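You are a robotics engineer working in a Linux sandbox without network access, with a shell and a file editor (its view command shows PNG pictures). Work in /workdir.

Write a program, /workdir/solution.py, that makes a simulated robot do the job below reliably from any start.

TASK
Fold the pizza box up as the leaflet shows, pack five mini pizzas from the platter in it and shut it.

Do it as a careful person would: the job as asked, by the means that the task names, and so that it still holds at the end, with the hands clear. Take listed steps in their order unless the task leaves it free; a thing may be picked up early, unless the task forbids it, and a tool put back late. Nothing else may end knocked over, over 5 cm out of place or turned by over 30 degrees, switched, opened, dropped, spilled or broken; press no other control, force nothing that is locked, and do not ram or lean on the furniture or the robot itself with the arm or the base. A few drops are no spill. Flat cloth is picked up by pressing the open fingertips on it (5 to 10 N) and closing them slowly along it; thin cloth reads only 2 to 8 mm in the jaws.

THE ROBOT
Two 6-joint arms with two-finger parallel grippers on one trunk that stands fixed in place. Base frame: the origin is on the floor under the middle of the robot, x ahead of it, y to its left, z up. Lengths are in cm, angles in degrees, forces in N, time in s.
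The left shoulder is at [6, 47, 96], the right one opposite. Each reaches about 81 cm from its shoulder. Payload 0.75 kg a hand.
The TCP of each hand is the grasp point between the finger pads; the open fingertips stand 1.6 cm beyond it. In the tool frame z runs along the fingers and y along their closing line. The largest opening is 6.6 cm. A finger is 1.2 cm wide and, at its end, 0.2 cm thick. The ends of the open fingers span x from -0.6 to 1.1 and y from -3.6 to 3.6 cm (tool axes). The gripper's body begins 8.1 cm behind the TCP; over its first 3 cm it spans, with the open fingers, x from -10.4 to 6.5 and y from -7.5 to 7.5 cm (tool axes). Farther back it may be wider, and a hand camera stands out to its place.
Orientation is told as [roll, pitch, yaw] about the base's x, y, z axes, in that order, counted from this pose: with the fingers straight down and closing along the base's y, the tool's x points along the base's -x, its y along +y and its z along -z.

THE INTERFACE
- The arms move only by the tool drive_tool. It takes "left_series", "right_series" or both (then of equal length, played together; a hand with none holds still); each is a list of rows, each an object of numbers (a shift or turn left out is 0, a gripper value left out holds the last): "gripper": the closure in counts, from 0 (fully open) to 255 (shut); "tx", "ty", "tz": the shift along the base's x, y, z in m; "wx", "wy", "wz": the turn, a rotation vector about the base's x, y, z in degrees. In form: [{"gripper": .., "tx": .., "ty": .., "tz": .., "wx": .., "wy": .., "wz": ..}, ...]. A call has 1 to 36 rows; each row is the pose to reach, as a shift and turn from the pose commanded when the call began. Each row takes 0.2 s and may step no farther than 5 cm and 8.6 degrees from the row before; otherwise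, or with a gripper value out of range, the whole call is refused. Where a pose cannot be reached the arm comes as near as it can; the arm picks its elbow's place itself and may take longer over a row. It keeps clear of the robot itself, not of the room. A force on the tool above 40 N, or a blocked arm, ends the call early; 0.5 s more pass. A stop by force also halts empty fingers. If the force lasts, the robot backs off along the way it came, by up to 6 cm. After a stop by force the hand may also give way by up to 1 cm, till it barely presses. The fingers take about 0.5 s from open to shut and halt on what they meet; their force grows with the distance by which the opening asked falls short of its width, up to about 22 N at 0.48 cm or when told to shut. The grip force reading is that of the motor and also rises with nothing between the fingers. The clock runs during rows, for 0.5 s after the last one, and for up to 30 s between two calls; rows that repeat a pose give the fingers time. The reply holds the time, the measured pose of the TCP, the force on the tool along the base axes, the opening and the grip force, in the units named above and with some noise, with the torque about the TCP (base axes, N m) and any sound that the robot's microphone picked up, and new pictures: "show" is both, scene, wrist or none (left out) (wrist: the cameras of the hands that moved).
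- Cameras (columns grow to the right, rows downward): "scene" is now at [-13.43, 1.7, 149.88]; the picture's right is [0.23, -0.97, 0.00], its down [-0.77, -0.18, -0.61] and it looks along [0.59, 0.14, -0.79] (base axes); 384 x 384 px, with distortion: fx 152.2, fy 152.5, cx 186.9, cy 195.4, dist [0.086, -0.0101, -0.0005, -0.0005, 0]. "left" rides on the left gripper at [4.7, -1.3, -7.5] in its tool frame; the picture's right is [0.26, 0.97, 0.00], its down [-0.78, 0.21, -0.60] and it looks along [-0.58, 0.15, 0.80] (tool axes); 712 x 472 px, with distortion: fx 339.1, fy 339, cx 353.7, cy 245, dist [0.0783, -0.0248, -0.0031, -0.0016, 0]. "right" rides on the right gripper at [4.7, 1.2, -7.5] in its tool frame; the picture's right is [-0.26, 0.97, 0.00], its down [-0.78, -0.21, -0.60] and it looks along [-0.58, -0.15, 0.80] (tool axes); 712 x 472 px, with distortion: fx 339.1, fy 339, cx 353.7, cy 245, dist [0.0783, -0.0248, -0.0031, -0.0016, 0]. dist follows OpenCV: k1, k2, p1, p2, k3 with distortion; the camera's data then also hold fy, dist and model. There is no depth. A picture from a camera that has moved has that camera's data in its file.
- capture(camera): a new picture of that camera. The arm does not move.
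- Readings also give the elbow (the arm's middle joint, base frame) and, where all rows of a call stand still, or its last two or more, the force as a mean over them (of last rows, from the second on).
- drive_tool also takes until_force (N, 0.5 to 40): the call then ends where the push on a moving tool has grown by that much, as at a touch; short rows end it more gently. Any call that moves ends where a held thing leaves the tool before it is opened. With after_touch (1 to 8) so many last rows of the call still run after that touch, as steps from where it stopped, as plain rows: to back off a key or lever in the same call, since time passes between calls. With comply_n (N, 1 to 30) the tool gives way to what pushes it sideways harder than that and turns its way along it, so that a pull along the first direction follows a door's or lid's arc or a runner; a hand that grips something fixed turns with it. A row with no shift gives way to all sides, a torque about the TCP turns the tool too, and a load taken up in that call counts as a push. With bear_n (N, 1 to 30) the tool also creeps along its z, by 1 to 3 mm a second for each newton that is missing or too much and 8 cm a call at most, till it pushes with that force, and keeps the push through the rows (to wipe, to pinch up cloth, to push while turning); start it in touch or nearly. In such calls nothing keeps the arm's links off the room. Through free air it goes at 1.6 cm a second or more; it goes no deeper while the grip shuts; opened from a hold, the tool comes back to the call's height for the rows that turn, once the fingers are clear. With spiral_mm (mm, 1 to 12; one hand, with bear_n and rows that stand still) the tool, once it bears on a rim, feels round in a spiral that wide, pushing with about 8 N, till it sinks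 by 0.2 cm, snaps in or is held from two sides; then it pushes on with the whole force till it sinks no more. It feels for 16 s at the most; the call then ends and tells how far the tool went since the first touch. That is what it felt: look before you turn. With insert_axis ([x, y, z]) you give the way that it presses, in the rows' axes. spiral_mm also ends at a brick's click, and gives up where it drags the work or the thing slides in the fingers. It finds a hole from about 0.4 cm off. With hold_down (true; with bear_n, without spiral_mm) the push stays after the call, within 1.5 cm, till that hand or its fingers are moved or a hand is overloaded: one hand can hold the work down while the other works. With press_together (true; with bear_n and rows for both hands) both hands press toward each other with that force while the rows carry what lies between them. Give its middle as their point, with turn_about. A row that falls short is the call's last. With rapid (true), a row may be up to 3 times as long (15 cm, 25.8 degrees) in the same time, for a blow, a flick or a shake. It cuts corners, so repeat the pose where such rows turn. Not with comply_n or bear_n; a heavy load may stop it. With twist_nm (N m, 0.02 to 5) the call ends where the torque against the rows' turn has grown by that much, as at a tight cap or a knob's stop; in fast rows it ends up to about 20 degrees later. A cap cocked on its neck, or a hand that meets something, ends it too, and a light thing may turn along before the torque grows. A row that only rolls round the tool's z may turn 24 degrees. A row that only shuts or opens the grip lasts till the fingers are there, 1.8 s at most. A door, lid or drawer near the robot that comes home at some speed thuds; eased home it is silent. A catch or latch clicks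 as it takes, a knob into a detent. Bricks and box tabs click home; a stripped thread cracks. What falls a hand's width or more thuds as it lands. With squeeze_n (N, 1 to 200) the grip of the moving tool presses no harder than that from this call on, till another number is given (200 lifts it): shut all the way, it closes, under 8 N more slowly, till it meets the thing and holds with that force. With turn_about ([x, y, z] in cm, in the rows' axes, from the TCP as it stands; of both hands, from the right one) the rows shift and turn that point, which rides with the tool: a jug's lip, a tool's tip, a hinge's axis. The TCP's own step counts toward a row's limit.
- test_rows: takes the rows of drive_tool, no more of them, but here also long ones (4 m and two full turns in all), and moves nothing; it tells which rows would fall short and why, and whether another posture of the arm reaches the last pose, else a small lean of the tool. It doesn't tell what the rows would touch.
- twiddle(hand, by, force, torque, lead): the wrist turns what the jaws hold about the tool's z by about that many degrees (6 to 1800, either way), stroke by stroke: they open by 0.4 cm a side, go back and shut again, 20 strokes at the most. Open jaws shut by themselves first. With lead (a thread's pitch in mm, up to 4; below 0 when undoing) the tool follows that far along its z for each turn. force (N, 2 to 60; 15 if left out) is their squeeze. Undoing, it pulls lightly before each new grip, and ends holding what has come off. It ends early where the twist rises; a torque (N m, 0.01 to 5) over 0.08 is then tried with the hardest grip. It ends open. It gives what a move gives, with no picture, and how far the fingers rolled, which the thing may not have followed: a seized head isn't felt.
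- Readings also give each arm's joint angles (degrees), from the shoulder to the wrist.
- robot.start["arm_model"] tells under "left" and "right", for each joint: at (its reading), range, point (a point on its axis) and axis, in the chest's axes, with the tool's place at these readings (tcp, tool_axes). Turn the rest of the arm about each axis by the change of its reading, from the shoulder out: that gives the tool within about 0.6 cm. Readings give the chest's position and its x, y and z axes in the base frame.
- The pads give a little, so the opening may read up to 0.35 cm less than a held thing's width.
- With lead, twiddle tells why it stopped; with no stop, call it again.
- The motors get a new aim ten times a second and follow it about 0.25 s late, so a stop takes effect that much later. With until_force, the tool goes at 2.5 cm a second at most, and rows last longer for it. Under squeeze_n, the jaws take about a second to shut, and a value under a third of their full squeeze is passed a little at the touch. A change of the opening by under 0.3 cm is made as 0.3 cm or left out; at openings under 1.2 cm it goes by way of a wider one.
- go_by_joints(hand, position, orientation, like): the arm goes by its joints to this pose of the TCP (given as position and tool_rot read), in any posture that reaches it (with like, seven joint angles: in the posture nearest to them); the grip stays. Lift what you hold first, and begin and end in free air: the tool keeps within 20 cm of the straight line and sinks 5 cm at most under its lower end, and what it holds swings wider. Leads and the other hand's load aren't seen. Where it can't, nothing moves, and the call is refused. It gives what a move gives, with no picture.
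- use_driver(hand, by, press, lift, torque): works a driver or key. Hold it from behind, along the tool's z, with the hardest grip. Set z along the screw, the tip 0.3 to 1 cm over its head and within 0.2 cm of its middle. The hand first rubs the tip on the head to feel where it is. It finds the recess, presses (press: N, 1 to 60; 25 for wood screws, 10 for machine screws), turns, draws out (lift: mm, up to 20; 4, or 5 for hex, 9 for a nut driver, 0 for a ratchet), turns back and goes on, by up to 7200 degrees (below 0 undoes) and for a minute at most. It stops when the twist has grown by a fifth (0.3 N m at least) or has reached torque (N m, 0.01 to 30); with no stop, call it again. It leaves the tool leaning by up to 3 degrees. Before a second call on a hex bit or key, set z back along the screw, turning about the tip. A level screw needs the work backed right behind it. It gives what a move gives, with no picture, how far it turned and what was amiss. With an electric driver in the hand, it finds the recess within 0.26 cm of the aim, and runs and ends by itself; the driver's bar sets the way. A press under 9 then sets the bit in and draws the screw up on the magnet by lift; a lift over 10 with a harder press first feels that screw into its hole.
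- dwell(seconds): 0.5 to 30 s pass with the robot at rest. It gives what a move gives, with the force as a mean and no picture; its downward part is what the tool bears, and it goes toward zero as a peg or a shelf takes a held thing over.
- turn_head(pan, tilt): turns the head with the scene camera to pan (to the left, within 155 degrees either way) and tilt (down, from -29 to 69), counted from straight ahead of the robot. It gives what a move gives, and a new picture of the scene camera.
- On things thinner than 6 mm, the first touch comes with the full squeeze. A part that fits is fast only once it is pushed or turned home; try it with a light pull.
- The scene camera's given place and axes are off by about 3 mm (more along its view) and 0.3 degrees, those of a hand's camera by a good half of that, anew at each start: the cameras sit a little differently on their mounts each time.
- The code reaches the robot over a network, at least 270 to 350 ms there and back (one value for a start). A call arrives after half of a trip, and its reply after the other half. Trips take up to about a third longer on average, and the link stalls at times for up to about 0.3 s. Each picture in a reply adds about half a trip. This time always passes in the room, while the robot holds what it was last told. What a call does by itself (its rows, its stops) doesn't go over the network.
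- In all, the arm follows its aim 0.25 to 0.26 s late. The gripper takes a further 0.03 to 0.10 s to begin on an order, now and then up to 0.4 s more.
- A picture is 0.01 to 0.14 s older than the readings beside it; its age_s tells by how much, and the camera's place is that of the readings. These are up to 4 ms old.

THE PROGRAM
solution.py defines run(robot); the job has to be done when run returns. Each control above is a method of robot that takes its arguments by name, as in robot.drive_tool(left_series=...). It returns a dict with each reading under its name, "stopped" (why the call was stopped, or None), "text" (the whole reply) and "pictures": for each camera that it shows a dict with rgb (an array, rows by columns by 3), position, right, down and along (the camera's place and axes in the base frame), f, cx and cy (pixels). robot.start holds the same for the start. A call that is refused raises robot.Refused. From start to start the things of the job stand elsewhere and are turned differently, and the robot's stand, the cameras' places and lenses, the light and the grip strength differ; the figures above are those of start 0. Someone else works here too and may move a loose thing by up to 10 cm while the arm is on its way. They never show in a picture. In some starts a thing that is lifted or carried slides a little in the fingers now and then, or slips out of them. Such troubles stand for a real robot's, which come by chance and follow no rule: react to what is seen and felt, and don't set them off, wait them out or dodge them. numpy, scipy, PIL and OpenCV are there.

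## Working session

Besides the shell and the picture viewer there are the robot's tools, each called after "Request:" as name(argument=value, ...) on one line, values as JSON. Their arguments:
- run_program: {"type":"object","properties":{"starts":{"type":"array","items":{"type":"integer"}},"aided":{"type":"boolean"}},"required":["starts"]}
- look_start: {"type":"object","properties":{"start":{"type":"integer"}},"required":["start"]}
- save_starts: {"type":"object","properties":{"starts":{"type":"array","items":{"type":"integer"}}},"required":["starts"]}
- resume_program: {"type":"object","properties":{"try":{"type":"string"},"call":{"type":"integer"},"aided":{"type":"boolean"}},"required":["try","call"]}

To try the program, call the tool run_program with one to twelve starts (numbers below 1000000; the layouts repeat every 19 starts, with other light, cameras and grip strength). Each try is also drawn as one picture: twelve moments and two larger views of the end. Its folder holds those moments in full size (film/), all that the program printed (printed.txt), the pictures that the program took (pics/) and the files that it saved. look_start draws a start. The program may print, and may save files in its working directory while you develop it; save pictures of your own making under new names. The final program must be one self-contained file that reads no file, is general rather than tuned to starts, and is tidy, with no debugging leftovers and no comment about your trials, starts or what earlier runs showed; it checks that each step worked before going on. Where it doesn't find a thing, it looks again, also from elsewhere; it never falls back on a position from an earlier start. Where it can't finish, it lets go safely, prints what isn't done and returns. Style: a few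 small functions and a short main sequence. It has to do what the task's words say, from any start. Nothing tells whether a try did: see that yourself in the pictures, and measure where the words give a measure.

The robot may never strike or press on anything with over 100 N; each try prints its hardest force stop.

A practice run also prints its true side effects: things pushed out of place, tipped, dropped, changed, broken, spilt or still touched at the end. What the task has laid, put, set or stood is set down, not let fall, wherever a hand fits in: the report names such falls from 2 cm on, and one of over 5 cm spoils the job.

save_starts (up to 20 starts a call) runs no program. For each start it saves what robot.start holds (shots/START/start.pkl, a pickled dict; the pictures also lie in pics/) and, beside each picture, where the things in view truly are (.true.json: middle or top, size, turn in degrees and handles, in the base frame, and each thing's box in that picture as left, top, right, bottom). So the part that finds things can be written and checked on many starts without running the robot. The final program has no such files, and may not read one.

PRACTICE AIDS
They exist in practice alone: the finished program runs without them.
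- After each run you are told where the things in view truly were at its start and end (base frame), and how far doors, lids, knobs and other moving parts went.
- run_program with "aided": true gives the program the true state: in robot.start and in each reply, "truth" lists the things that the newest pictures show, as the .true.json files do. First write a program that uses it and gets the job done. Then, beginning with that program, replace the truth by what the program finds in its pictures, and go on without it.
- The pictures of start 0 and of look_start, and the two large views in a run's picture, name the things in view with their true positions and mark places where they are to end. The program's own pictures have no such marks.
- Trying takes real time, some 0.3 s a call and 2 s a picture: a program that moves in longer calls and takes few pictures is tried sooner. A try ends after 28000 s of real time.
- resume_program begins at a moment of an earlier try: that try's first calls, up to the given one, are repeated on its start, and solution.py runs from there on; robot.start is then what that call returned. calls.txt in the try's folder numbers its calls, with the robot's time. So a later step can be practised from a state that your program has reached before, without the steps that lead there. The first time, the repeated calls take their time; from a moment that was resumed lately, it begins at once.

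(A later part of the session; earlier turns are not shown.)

```bash
cd /workdir; wc -l src/*; ls dev runs | head -120
```

```text
  282 src/a_arm.py
  351 src/b_see.py
  294 src/c_moves.py
  256 src/d_bench.py
  240 src/e_job.py
 1423 total
dev:
an1.py
an2.py
an3.py
an4.py
an5.py
an6.py
an7.py
arm.py
body.py
box.py
build.sh
cam.py
devlib.py
exp1.py
exp10.py
exp11.py
exp12.py
exp13.py
exp14.py
exp15.py
exp16.py
exp17.py
exp18.py
exp19.py
exp2.py
exp20.py
exp21.py
exp22.py
exp23.py
exp24.py
exp25.py
exp3.py
exp4.py
exp5.py
exp6.py
exp7.py
exp8.py
exp9.py
geo0.py
harness.py
kin.py
logrobot.py
mk.sh
mock.py
mont.py
newlib.py
prim.py
rd.py
rect0.py
show.sh
t_cal.py
t_calls.py
t_look.py
t_map.py
t_piz.py
t_scene.py
t_track.py
track.py
x_lib.py

runs:
002_start1
003_start12
004_start12
005_start12
005_start15
006_start15
007_start15
008_start15
009_start15
010_start12
011_start12
012_start12
013_start12
014_start12
015_start12
016_start12
017_start12
018_start12
019_start12
020_start12
021_start12
022_start12
023_start12
024_start12
025_start12
026_start12
027_start12
028_start12
029_start12
030_start12
031_start12
032_start12
033_start12
034_start12
035_start12
036_start12
038_start12
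038_start13
038_start2
038_start6
039_start12
039_start13
039_start2
040_start12
041_start12
042_start12
```

```bash
cd /workdir; cat src/a_arm.py src/c_moves.py
```

```text
"""Fold a pizza box from its flat blank, pack five mini pizzas in it and shut it.

Lengths are in cm, forces in N, angles in degrees; joint vectors are in radians.
The box's own axes are u (across), v (from the front wall to the lid) and z (up).
"""
import cv2
import numpy as np
from scipy.optimize import least_squares
from scipy.spatial.transform import Rotation

UP = np.array([0.0, 0.0, 1.0])
NO_PUSH = np.zeros(3)


class Trouble(Exception):
    """A step did not go as planned."""


# ---------------------------------------------------------------- rotations

def rz(a):
    c, s = np.cos(a), np.sin(a)
    return np.array([[c, -s, 0], [s, c, 0], [0, 0, 1.0]])


def ry(a):
    c, s = np.cos(a), np.sin(a)
    return np.array([[c, 0, s], [0, 1.0, 0], [-s, 0, c]])


def rotvec(turn):
    return Rotation.from_matrix(turn).as_rotvec()


def rotation(vector):
    return Rotation.from_rotvec(vector).as_matrix()


def cos_sin(degrees):
    return np.cos(np.radians(degrees)), np.sin(np.radians(degrees))


def heading(v):
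    return np.degrees(np.arctan2(v[1], v[0]))


def wrapped(degrees):
    return (degrees + 180) % 360 - 180


def steps(first, last, size):
    """Values after first, up to last, no more than size apart."""
    return np.linspace(first, last, int(abs(last - first) / size) + 2)[1:]


# ---------------------------------------------------------------- the arms

DOWN = np.diag([-1.0, 1.0, -1.0])
OPEN = 6.6
TIP = 1.6
UPPER_ARM, FOREARM, HAND, ELBOW_BEND = 30.594, 30.0, 19.97, np.radians(11.31)
LIMITS = np.radians([[-175, 175], [-104, 70], [26, 178], [-175, 175], [-105, 126], [-175, 175]])
GIVE = np.radians([0.75, 0.15, 0.15, 0.8, 0.4, 0.0]) / 100
ERROR_SIZE = np.r_[np.radians([1, 1, 1, 2.5, 2.5, 2.5]), [0.2] * 3, np.radians([0.2, 0.2, 0.2, 0.1, 0.5])]


def pointing(azimuth, tilt, roll=0.0):
    """Tool axes with the fingers leaning by tilt from straight down toward azimuth."""
    return rz(np.radians(azimuth)) @ ry(-np.radians(tilt)) @ rz(np.radians(roll)) @ DOWN


class Arm:
    """Kinematics of one arm, with the errors of its readings and the sag of its soft joints.

    error holds six joint offsets, the shift and turn of the hand camera, and two bends under weight.
    """

    def __init__(self, name, reply):
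        self.name, self.sign = name, 1.0 if name == 'right' else -1.0
        self.shoulder = np.array([6.0, -47.0 * self.sign, 96.0])
        self.error, self.softness, self.lags = np.zeros(14), np.ones((2, 6)), []
        self.gap = OPEN
        self.read(reply)
        self.halt()

    def read(self, reply):
        rough = np.radians(np.delete(reply[self.name + '_joint angles'], 2))
        axes = Rotation.from_euler('xyz', reply[self.name + '_tool_rot'], degrees=True).as_matrix() @ DOWN
        fine = self.inverse(np.array(reply[self.name + '_position']), axes, rough)
        self.q = rough if fine is None or np.abs(fine - rough).max() > 0.02 else fine
        self.width = reply[self.name + '_grip_width']

    def halt(self):
        """Take the present place as the goal; the commanded pose is then known only roughly."""
        self.goal, self.way, self.push, self.adrift = self.q.copy(), np.zeros(6), NO_PUSH, True
        self.command = self.forward(self.q + self.lead(self.q))

    def chain(self, q):
        """TCP, tool axes, and the axis and place of each joint."""
        s = self.sign
        waist = rz(s * q[0])
        elbow = self.shoulder + waist @ ry(q[1] + ELBOW_BEND)[:, 2] * UPPER_ARM
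        fore = waist @ ry(q[1] + q[2])
        wrist = elbow + fore[:, 2] * FOREARM
        rolled = fore @ rz(s * q[3])
        axes = rolled @ ry(q[4]) @ rz(s * q[5])
        hinges = np.array([s * UP, waist[:, 1], waist[:, 1], s * fore[:, 2], rolled[:, 1], s * axes[:, 2]])
        return wrist + axes[:, 2] * HAND, axes, hinges, np.array([self.shoulder] * 2 + [elbow] + [wrist] * 3)

    def forward(self, q):
        return self.chain(q)[:2]

    def inverse(self, p, axes, near):
        w = p - axes[:, 2] * HAND - self.shoulder
        span = np.linalg.norm(w)
        if span > UPPER_ARM + FOREARM - 0.05:
            return None
        waist = np.arctan2(w[1], w[0])
        elbow = np.arccos(np.clip((span ** 2 - UPPER_ARM ** 2 - FOREARM ** 2) / (2 * UPPER_ARM * FOREARM), -1, 1))
        upper = np.arctan2(np.hypot(w[0], w[1]), w[2]) - np.arctan2(FOREARM * np.sin(elbow), UPPER_ARM + FOREARM * np.cos(elbow))
        m = (rz(waist) @ ry(upper + elbow)).T @ axes
        rolls, pitch = np.arctan2([m[1, 2], m[2, 1]], [m[0, 2], -m[2, 0]]), np.arccos(np.clip(m[2, 2], -1, 1))
        postures = []
        for flip in (0, 1):
            a, b = self.sign * ((rolls + flip * np.pi + np.pi) % (2 * np.pi) - np.pi)
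            postures.append(np.array([self.sign * waist, upper - ELBOW_BEND, elbow + ELBOW_BEND, a, pitch * (1 - 2 * flip), b]))
        return postures[0] if near is None else min(postures, key=lambda q: np.abs(q - near).sum())

    def weight(self, q):
        """Torque of the arm's own weight at each joint, in N m."""
        _, axes, hinges, places = self.chain(q)
        torque = np.zeros(6)
        for mass, centre, joints in ((0.8, (places[1] + places[2]) / 2, 2), (0.9, places[2] * 0.45 + places[3] * 0.55, 3),
                                     (0.75, places[3] + axes[:, 2] * 8, 6)):
            arm = centre - places
            torque[:joints] += mass * 0.0981 * (hinges[:, 1] * arm[:, 0] - hinges[:, 0] * arm[:, 1])[:joints]
        return torque

    def offset(self, q):
        """True joint angles less their readings."""
        torque = self.weight(q)
        return self.error[:6] + [0, 0, self.error[12] * (torque[2] - 3.3), 0, self.error[13] * torque[4], 0]

    def pose(self, q):
        """The true TCP and tool axes at the readings q."""
        return self.forward(q + self.offset(q))

    def solve(self, p, axes, near=None):
        """The readings at which the tool truly has this pose."""
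        q = self.inverse(p, axes, near)
        if q is None or np.any(q < LIMITS[:, 0]) or np.any(q > LIMITS[:, 1]):
            raise Trouble('the %s hand cannot reach %s' % (self.name, np.round(p)))
        return q - self.offset(q)

    def camera(self, picture, q):
        """The true axes and place of the hand camera in a picture taken at the readings q."""
        (p0, axes0), (p1, axes1), (axes, eye) = self.forward(q), self.pose(q), camera_of(picture)
        return axes1 @ rotation(self.error[9:12]) @ axes0.T @ axes, p1 + axes1 @ (axes0.T @ (eye - p0) + self.error[6:9])

    def sag_and_friction(self, q):
        torque = self.weight(q)
        return np.radians([-0.148 * torque * [0, 1, 1, 0, 0, 0],
                           self.way * (np.abs(torque) * [0, 0.112, 0.125, 0, 0, 0] + [0.1, 0, 0, 0.2, 0.19, 0.2])])

    def lead(self, q):
        """How far the command has to run ahead for the joints to come to rest at q."""
        return (self.sag_and_friction(q) * self.softness).sum(0)

    def strain(self, q, push):
        """The further lead that makes the fingertips push with this force."""
        p, axes, hinges, places = self.chain(q)
        return GIVE * (np.cross(hinges, p + axes[:, 2] * TIP - places) @ push)

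    def learn_softness(self):
        """Refit the sag and friction of shoulder and elbow from a free move that has just ended."""
        self.lags.append((self.sag_and_friction(self.goal), self.inverse(*self.command, self.goal) - self.q))
        for j in (1, 2):
            model = np.array([parts[:, j] for parts, _ in self.lags]) / np.radians(0.2)
            found = np.array([lag[j] for _, lag in self.lags]) / np.radians(0.2)
            self.softness[:, j] = np.linalg.solve(model.T @ model + 25 * np.eye(2), model.T @ found + 25)

    def aim(self, q, gap, push):
        """Make q the goal; gives the pose and gap to command for it."""
        strain = self.strain(q, push)
        moved = q + strain - self.goal - self.strain(self.goal, self.push)
        self.way = np.clip(self.way + moved / np.radians(0.12), -1, 1)
        if push[2] < -9:
            self.way[1:3] = np.sign(strain[1:3])
        self.goal, self.push, self.gap = q, push, gap
        return (*self.forward(q + self.lead(q) + strain), self.gap)

    def line(self, row, poses, step=1.0, turn=5.0):
        """A plan of rows (joints, gap, push) from a row along straight lines through poses (TCP, axes, gap, push)."""
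        q, _, push0 = row
        (p0, axes0), plan = self.pose(q), []
        for p, axes, gap, push in poses:
            spin = rotvec(axes @ axes0.T)
            count = max(np.linalg.norm(p - p0) / step, np.linalg.norm(push - push0) / 8, np.degrees(np.linalg.norm(spin)) / turn)
            for s in np.linspace(0, 1, int(count - 0.02) + 2)[1:]:
                before, q = q, self.solve(p0 + (p - p0) * s, rotation(spin * s) @ axes0, q)
                if np.abs(q - before).max() > 0.5:
                    raise Trouble('the %s wrist would flip near %s' % (self.name, np.round(p)))
                plan.append((q, gap, push0 + (push - push0) * s))
            p0, axes0, push0 = p, axes, push
        return plan

    def swing(self, q1, gap):
        """A plan of rows that turns all joints evenly to q1, in a low arch."""
        q0 = self.goal
        poses = [self.forward(q0 + (q1 - q0) * s) for s in np.linspace(0, 1, 11)]
        count = 10 * max(max(np.linalg.norm(a[0] - b[0]) / 2.8, np.degrees(np.linalg.norm(rotvec(a[1] @ b[1].T))) / 6)
                         for a, b in zip(poses, poses[1:]))
        arch = np.array([0, -min(0.006 * count, 0.06), 0, 0, 0, 0])
        return [(q0 + (q1 - q0) * s + arch * np.sin(np.pi * s), gap, NO_PUSH) for s in np.linspace(0, 1, int(count) + 2)[1:]]


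class Rig:
    """Sends plans to the robot and keeps track of what each arm was told."""

    def __init__(self, robot):
        self.robot, self.heard = robot, ''
        self.arms = self.left, self.right = Arm('left', robot.start), Arm('right', robot.start)

    def note(self, reply):
        for arm in self.arms:
            arm.read(reply)
        self.heard += ''.join(line for line in reply['text'].split('\n') if line.startswith('heard'))
        return reply

    def fly(self, arm, q, gap):
        """Go through free air to the joints q; where posture or commanded pose is in doubt, set both anew."""
        self.play(arm, arm.swing(q, gap))
        if arm.adrift or np.abs(arm.q - q).max() > 0.35:
            p, axes = arm.command
            self.note(self.robot.go_by_joints(hand=arm.name, position=p.tolist(), like=np.insert(np.degrees(q), 2, 0).tolist(),
                                              orientation=Rotation.from_matrix(axes @ DOWN).as_euler('xyz', degrees=True).tolist()))
            arm.adrift = False

    def play(self, arm, plan, **options):
        """Play a plan of one arm; gives the last reply."""
        rows = self.spaced([{arm: arm.aim(*row)} for row in plan])
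        for _ in range(len(rows) // 36 + 8):
            part = rows[:36]
            series = {arm.name + '_series': [self.row(arm, *row[arm]) for row in part] for arm in part[0]}
            reply = self.note(self.robot.drive_tool(**series, **options))
            for arm in part[0]:
                arm.command = part[-1][arm][:2]
                arm.adrift |= 'out of reach' in reply['text']
            rows = self.resume(reply['stopped'], rows) if reply['stopped'] else rows[36:]
            if not rows:
                return reply
        raise Trouble('the move kept being stopped')

    def resume(self, why, rows):
        """The rows still to play after a stop. Card that springs from the fingers is no reason to give up."""
        if 'left the tool' not in why:
            for arm in self.arms:
                arm.halt()
            raise Trouble(why)
        pressing = {arm: (*arm.command, arm.gap) for arm in self.arms if arm.push.any()}
        for arm in self.arms:
            arm.command, arm.adrift = arm.forward(arm.q + arm.lead(arm.q)), True
        return self.spaced([{**pressing, **row} for row in rows[int(why.split('row ')[1].split()[0]) - 1:]])

    @staticmethod
    def spaced(rows):
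        """The poses to command, with more put in where one row would step too far."""
        was, spaced = {arm: arm.command for arm in rows[0]}, []
        for now in rows:
            change = {arm: (now[arm][0] - was[arm][0], rotvec(now[arm][1] @ was[arm][1].T)) for arm in now}
            count = max(max(np.linalg.norm(shift) / 4.8, np.linalg.norm(spin) / 0.145) for shift, spin in change.values())
            spaced += [{arm: (was[arm][0] + shift * s, rotation(spin * s) @ was[arm][1], now[arm][2]) for arm, (shift, spin) in change.items()}
                       for s in np.linspace(0, 1, int(count) + 2)[1:]]
            was = now
        return spaced

    @staticmethod
    def row(arm, p, axes, gap):
        values = np.clip(255 * (1 - gap / OPEN), 0, 255), *(p - arm.command[0]) / 100, *np.degrees(rotvec(axes @ arm.command[1].T))
        return dict(zip(('gripper', 'tx', 'ty', 'tz', 'wx', 'wy', 'wz'), map(float, values)))


# ---------------------------------------------------------------- movements
# A pose is (TCP, tool axes, gap of the jaws, push of the fingertips), in the box's own axes.
# A movement is a list of stages. The hand flies to its first pose and then goes in straight lines.

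SKIN = CARD / 2
WALL = 5.1
ACROSS, FORWARD = flat((1, 0)), flat((0, -1))
BETWEEN_TIPS = np.array([0.3, 0, TIP])
FLAPS = {'side-': ((-9.65, 5), FORWARD, 4.8), 'side+': ((9.65, 7), FORWARD, 4.8), 'front': ((0, -10.16), ACROSS, 10.04),
         'inner': ((0, -15.64), ACROSS, 4.56), 'flap': ((0, 34.3), ACROSS, 4.1),
         'wing-': ((-9.2, 26), FORWARD, 3.95), 'wing+': ((9.2, 26), FORWARD, 3.95)}


def stage(*poses, step=1.0, turn=5.0, **options):
    return poses, step, turn, options


def pose(point, axes, spot, gap, push=NO_PUSH):
    """The pose that puts a spot of the tool at a point."""
    return point - axes @ spot, axes, gap, push


def jaws(out, along, rise, lean):
    """Tool axes that close along out, raised by rise, with the fingers leaning toward along; and the side of the outer finger."""
    (c, s), (lean_c, lean_s) = cos_sin(rise), cos_sin(lean)
    closing, fingers = out * c + UP * s, (out * s - UP * c) * lean_c + along * lean_s
    outer = 1 if np.cross(closing, fingers) @ along < 0 else -1
    return np.array([np.cross(outer * closing, fingers), outer * closing, fingers]).T, outer


def lowest(axes, gap, sides=(-1, 1)):
    """The lowest spot of the fingertips."""
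    corners = np.array([(x, side * (gap / 2 + y), TIP) for x in (-0.2, 0.8) for y in (0, 0.25) for side in sides])
    height = corners @ axes[2]
    return corners[height < height.min() + 0.03].mean(0)


def pad(gap, side, lean):
    """The spot at the end of one finger's pad."""
    return BETWEEN_TIPS + [np.clip(lean / 10, -0.5, 0.5), side * gap / 2, 0]


def flap(name):
    """Where a crease is worked, the directions outward and along it, and the length of its flap."""
    crease, along, length = FLAPS[name]
    return flat(crease) + UP * SKIN, flat(PANELS[name][2]), along, length


def wall_axes(out, angle):
    """The directions up a wall that is folded by angle, and away from its outer face."""
    c, s = cos_sin(angle)
    return out * c + UP * s, out * s - UP * c


def folded(name, point, **angles):
    return Box((0, 0, 0), 0, angles).point(name, point)


def spring_back(angle):
    """About where a crease comes to rest after it was folded so far."""
    return 0.56 * (angle - 10)


def pressing(point, axes, force, away=UP * 8):
    """Press on a point with shut fingers; then leave."""
    def at(shift, push=NO_PUSH):
        return pose(point + shift, axes, lowest(axes, 0), 0, push)

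    return [stage(at(UP * 6.5), at(UP * 0.7), at(UP * 0), at(UP * 0, -UP * force)),
            stage(at(UP * 0), at(UP * 0.7), at(away), step=2)]


def dragging(points, axes, force=11):
    """Press open fingertips on the card and slide them, and the card with them, along a row of points."""
    def at(point, lift, push=NO_PUSH):
        return pose(point + UP * (CARD + lift), axes, lowest(axes, OPEN), OPEN, push)

    first, last = points[0], points[-1]
    slide = [at(b, 0, force * (0.6 * unit(b - a) - UP)) for a, b in zip(points, points[1:])]
    return [stage(at(first, 8), at(first, 0.7), at(first, 0), at(first, 0, -UP * force)),
            stage(*slide, *slide[-1:] * 2, step=1.2),
            stage(at(last, 0, -UP * force), at(last, 0), at(last, 0.7), at(last, 8), step=2)]


def shoving(points, axes):
    """Slide shut fingertips over the table along a row of points, pushing the card's edge ahead of them."""
    def at(point, lift, push=NO_PUSH):
        return pose(point + UP * lift, axes, lowest(axes, 0), 0, push)

    first, last = points[0], points[-1]
    slide = [at(b, 0, 6 * (0.7 * unit(b - a) - UP)) for a, b in zip(points, points[1:])]
    return [stage(at(first, 8), at(first, 0.7), at(first, 0), at(first, 0, -UP * 6)),
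            stage(*slide, *slide[-1:] * 2, at(last, 0), at(last - unit(last - points[-2]) * 0.7, 0.5), at(last, 8), step=1.2)]


def curl_path(length, angle, top, steepest=36):
    """One fingertip stays on the card behind a crease while the other pad sweeps the flap up to top.

    Gives how far behind the crease, and the rise of the closing line, the gap and the flap's angle along the way.
    """
    def face(radius, a):
        c, s = cos_sin(a)
        return np.array([behind + radius * c + SKIN * s, radius * s - SKIN * c - SKIN])

    def rise_for(edge, depth):
        return heading(edge) - np.degrees(np.arcsin(min(depth / np.linalg.norm(edge), 1)))

    behind = min(6.15 - length * cos_sin(angle)[0] - SKIN * cos_sin(angle)[1], length + 0.5)
    rise = max(-2.5, rise_for(face(length, angle), max(length - behind * cos_sin(steepest)[1], 0.8)))
    depth, path, radius = face(length, angle) @ cos_sin(rise + 90), [], None
    for a in np.arange(angle, top + 0.5, 5):
        if radius is None:
            rise = max(rise, rise_for(face(length, a), depth))
            if rise > steepest and a - steepest < 58:
                break
            rise = min(rise, steepest)
            gap = face(length, a) @ cos_sin(rise)
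            radius = behind * cos_sin(rise)[1] if a - rise > 90 else None
        if radius is not None:
            rise, gap = heading(face(radius, a)), np.linalg.norm(face(radius, a))
            if face(length, a) @ cos_sin(rise) < 0.3:
                break
        path.append((rise, gap, a))
    return behind, path


def curling(name, angle, top, lean):
    """Fold a flap farther with one hand, which holds the card down as it does so."""
    crease, out, along, length = flap(name)
    behind, path = curl_path(length, max(angle, 0), top)

    def at(rise, gap, lift=0.0, press=0.0, squeeze=0.0):
        axes, outer = jaws(out, along, rise, lean)
        return pose(crease - out * (behind + 0.1) + UP * (SKIN + lift), axes, lowest(axes, gap, [-outer]), gap - squeeze,
                    -UP * press - out * 5 * (squeeze > 0))

    first, (last, gap, end) = path[0][0], path[-1]
    bite = [at(first + more, path[0][1] - 0.1, 0, 28, 0.55) for more in (0, 0, 0.3, 0.6, 0.9, 1.2, 1.5, 1.5)]
    sweep = [at(rise, gap - 0.1, 0, 28, 0.55 if a - rise < 45 else 0.35) for rise, gap, a in path[1:]]
    leave = max(last, 22) if end - last > 90 else last
    return [stage(at(first, OPEN, 7), at(first, OPEN, 1), at(first, OPEN), at(first, OPEN, 0, 28)),
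            stage(*bite[:8 if first < 0 else 3], squeeze_n=11),
            stage(*sweep, squeeze_n=11 if path[0][2] - first < 45 else 200),
            stage(*[at(r, g, 0, 6) for r, g in np.linspace((last, gap), (leave, OPEN), 5)], at(leave, OPEN, 0.5), at(leave, OPEN, 6), squeeze_n=200)]


def stroking(name, angle, top, lean, slant=5, preload=6, stiffness=1.0):
    """Get one pad under the raised edge of a wall, and push the wall over to top."""
    crease, out, along, length = flap(name)
    axes, outer = jaws(out, along, -slant, lean)

    def at(point, push=NO_PUSH):
        return pose(point, axes, pad(OPEN, outer, lean), OPEN, push)

    def edge(a):
        return crease + np.dot((length, SKIN), wall_axes(out, a))

    def tip(a):
        depth = np.interp(a, [50, 85], [min(edge(angle)[2] - 0.05, 1.2), 1.2])
        return edge(a) - depth * (UP + out * np.tan(np.radians(slant)) if a < 90 - slant else wall_axes(out, a)[0])

    def pushing(a):
        amounts = np.interp(a, [35, 70], [preload, 0]), stiffness * np.interp(a - angle, [0, 15, 145], [0, 3.5, 10])
        return at(tip(a), -np.dot(amounts, wall_axes(out, a)))

    near = tip(angle) + out * 0.7
    back = [tip(a) + wall_axes(out, a)[1] * 0.3 for a in np.linspace(top, max(spring_back(top) - 11, 60), 5)[1:]]
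    return [stage(at(flat(near) + UP * (near[2] + 7)), at(near + UP), at(near), at(tip(angle)), *[pushing(angle)] * 2),
            stage(*map(pushing, steps(angle, top, 8)), pushing(top)),
            stage(*map(at, back), at(back[-1] + UP * 5), step=1.5)]


def tucking_ear(side, end, wall, angle, top, lean):
    """Swing the ear at one end of a raised side inward with one fingertip; the other finger stays outside the side."""
    up_wall, off_wall = wall_axes(ACROSS * side, wall)
    ahead = -FORWARD * end
    crease = np.array([side * 9.65, end * 9.83, SKIN]) + up_wall * 2.7
    axes, outer = jaws(ACROSS * side, -ahead, 0, lean)

    def at(a, off=0.0, lift=0.0):
        c, s = cos_sin(a)
        off += SKIN + np.interp(a, [0, 60, 90, 140], [0.9, 0.8, 0.5, 0.25])
        point = crease + (ahead * c - off_wall * s) * 3.9 + (ahead * s + off_wall * c) * off
        gap = np.clip((crease - point) @ off_wall + 0.7, 0, OPEN)
        return pose(point + UP * lift, axes, pad(gap, -outer, 0), gap)

    rest = top / 2 - 5
    return [stage(at(angle, 1, 5), at(angle, 1)),
            stage(at(angle), *map(at, steps(angle, top, 10)), at(top), at(top)),
            stage(*[at(a, 0.3) for a in steps(top, rest, 20)], at(rest, 0.5, 5), step=1.5)]


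def clamping(side, lean):
    """Grip a side and hold it a little past upright; then let it go."""
    axes, _ = jaws(ACROSS * side, FORWARD, 3, lean)

    def at(out, height, gap, press=0):
        return pose([side * (9.65 + out), 4, height], axes, BETWEEN_TIPS, gap, -UP * press)

    return [stage(at(0.8, 8, 5), at(0.8, 1.3, 5), at(0.4, 1.3, 3), at(0.1, 1.3, 1.5), *[at(-0.05, 1.3, 0)] * 3, at(-0.05, 1.3, 0, 6)),
            stage(at(-0.05, 1.3, 0), at(-0.05, 1.3, 2), *[at(0.75, 1.3, 5)] * 2, at(0.75, 8.3, 5), step=1.5)]


def rolling(wall, roll, lean):
    """Stand the front wall up and fold its inner part level over the ears; then on down, till the tabs seat in their slots."""
    def over(wall, roll, slant, off=None, lift=0.0, force=5.0):
        off, top = np.interp(roll, [0, 100], [0.3, 0]) if off is None else off, min(max(roll / 2, roll - 12), 90)
        lever = np.interp(roll, [25, 55, 105, 130], [3.5, 1.9, 1.9, 3.2])
        point = folded('inner', [0, -15.64 - lever, -SKIN - off], front=wall, top=top, inner=roll - top)
        axes, outer = jaws(FORWARD, ACROSS, -slant, lean)
        clear = 0.25 - (point - flap('front')[0]) @ wall_axes(FORWARD, wall)[1]
        gap = np.clip(clear / cos_sin(wall + slant)[1], 4.4 if roll < 91 else 0, OPEN)
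        return pose(point + UP * lift, axes, pad(gap, -outer, lean), gap, -wall_axes(FORWARD, wall + roll)[1] * force * 3.5 / lever)

    def astride(height, slant, span, gap, press=0):
        axes, outer = jaws(FORWARD, ACROSS, -slant, lean + 7)
        point = [0, -10.31 + (5 - height) * np.tan(np.radians(min(slant, 0))), height]
        return pose(point, axes, pad(span, outer, lean + 7), gap, -UP * press)

    def slowly(*poses, **options):
        return stage(*[p for p in poses for _ in range(4)], step=0.4, turn=3, **options)

    return [stage(over(wall, roll, 27, 1.8, 4, 0), over(wall, roll, 27, 1.8, 0, 0), over(wall, roll, 27, 0.5, 0, 0),
                  *[over(a, roll, 27, 0.4, 0, 2) for a in np.linspace(wall, 88, 4)]),
            stage(*[over(88, a, 27) for a in (25, 40, 55, 70) if a > roll], over(88, max(roll, 82), 27), step=0.6),
            stage(over(88, 95, 26), over(88, 108, 24), over(89, 120, 20), over(90, 130, 15), step=0.6),
            slowly(astride(1.9, 5, 3, 3), astride(2, -12, 3, 3), astride(2, -12, 3, 0), astride(2, -6, 2.4, 0), astride(2, 0, 1, 0)),
            slowly(astride(2, 0, 1, 0), astride(2, 0, 1, 0, 6), astride(1.9, 0, 1, 0, 12), astride(1.7, 0, 1, 0, 16), squeeze_n=8),
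            stage(astride(1.7, 0, 1, 0), *[astride(1.9, 0, 1.6, 3)] * 3, astride(8, 0, 1.6, 3), squeeze_n=200)]


def raising_lid(angle, lean, top=85):
    """Take the lid by its near wing, bring it upright to break the crease of the back wall, and ease it back."""
    def at(a, gap, shift=NO_PUSH):
        axes, _ = jaws(-ACROSS, FORWARD, 0, lean - np.interp(a, [20, 85], [0, 28]))
        return pose(folded('lid', [-9.15, 27, 2.2], back=a) + shift, axes, [0.3, 0, 1.0], gap)

    rest = top / 2 - 5
    return [stage(at(angle, 3.5, UP * 6), at(angle, 3.5)),
            stage(*[at(angle, 0)] * 5, squeeze_n=10),
            stage(*[at(a, 0) for a in (*steps(angle, top, 7), top, top, *steps(top, rest, 9))], step=1.5),
            stage(*[at(rest, 3)] * 3, at(rest, 3, FORWARD * 5 + UP * 6), step=1.5, squeeze_n=200)]


def swinging_lid(back, lid, azimuth):
    """Push the lid up from behind with shut fingers and over to 130, then to 158 degrees; then leave."""
    axes = pointing(azimuth, 40)

    def at(a, behind=0.0, lift=0.0):
        wall = min(a - lid, 86)
        point = folded('lid', [0, np.interp(a, [60, 120], [32.8, 31]), -0.2], back=wall, lid=a - wall)
        return pose(point + [0, behind, lift], axes, [np.interp(a, [100, 140], [-0.2, 0.8]), 0, TIP], 0)

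    start = back + lid
    return [stage(at(start, 5, 4), at(start, 4, -1.5), at(start, 0.5, -1), *map(at, steps(start, 130, 5)), step=1.5),
            stage(*map(at, steps(130, 158, 5)), step=1.5),
            stage(at(158, 3, 3), step=1.5)]


def backing(azimuth):
    """Set shut fingers behind the back wall, so that the box cannot slide; then leave."""
    def at(v, height):
        return pose([0, v, height], pointing(azimuth, 8), [-0.25, 0, TIP], 0)

    return [stage(at(15, 10), at(12, 3.6), at(10.3, 3.6)), stage(at(13, 4), at(14, 12), step=1.5)]


def tucking_flap(start, angle, lean):
    """Take the half shut lid over by its flap; then bend the flap in behind the front wall and down."""
    axes, outer = jaws(-FORWARD, ACROSS, 40, lean)

    def at(lid, a, force=0, off=0.0, shift=NO_PUSH):
        point = folded('flap', [0, 36.8, -SKIN - off], back=88, lid=lid - 88, flap=a)
        return pose(point + shift, axes, pad(5.5, -outer, lean), 5.5, -FORWARD * force)

    way = (160, 75, 1), (161, 88, 2), (162, 100, 3), (166, 102, 3), (170, 102, 3), (173, 100, 3), (173, 75, 0)
    return [stage(at(start, angle, 0, 0.5, -5 * axes[:, 2]), at(start, angle, 0, 0.5), at(start, angle), at(158, angle + 10)),
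            stage(*[at(*w) for w in way for _ in range(3)], step=0.3, turn=2),
            stage(at(173, 75, 0, 0, FORWARD * 3 + UP * 5), step=1.5)]


def moving_pizza(source, grip, target, release):
    """Take a pizza by its rim, carry it just over the wall and set it down."""
    def at(middle, axes, gap, height=None):
        return pose(middle if height is None else flat(middle) + UP * height, axes, [0.3, 0, 1.35], gap)

    high = WALL + 2
    return [stage(at(source, grip, OPEN, source[2] + 5), *[at(source, grip, OPEN)] * 2, step=1.2),
            stage(*[at(source, grip, 0)] * 6, squeeze_n=4.5),
            stage(at(source, grip, 0, high), at(target, release, 0, high), step=2),
            stage(at(target, release, 0, target[2] + 1), *[at(target, release, 0)] * 2, step=1.5),
            stage(*[at(target, release, 6)] * 3, at(target, release, 6, high + 2), step=1.5, squeeze_n=200)]
```

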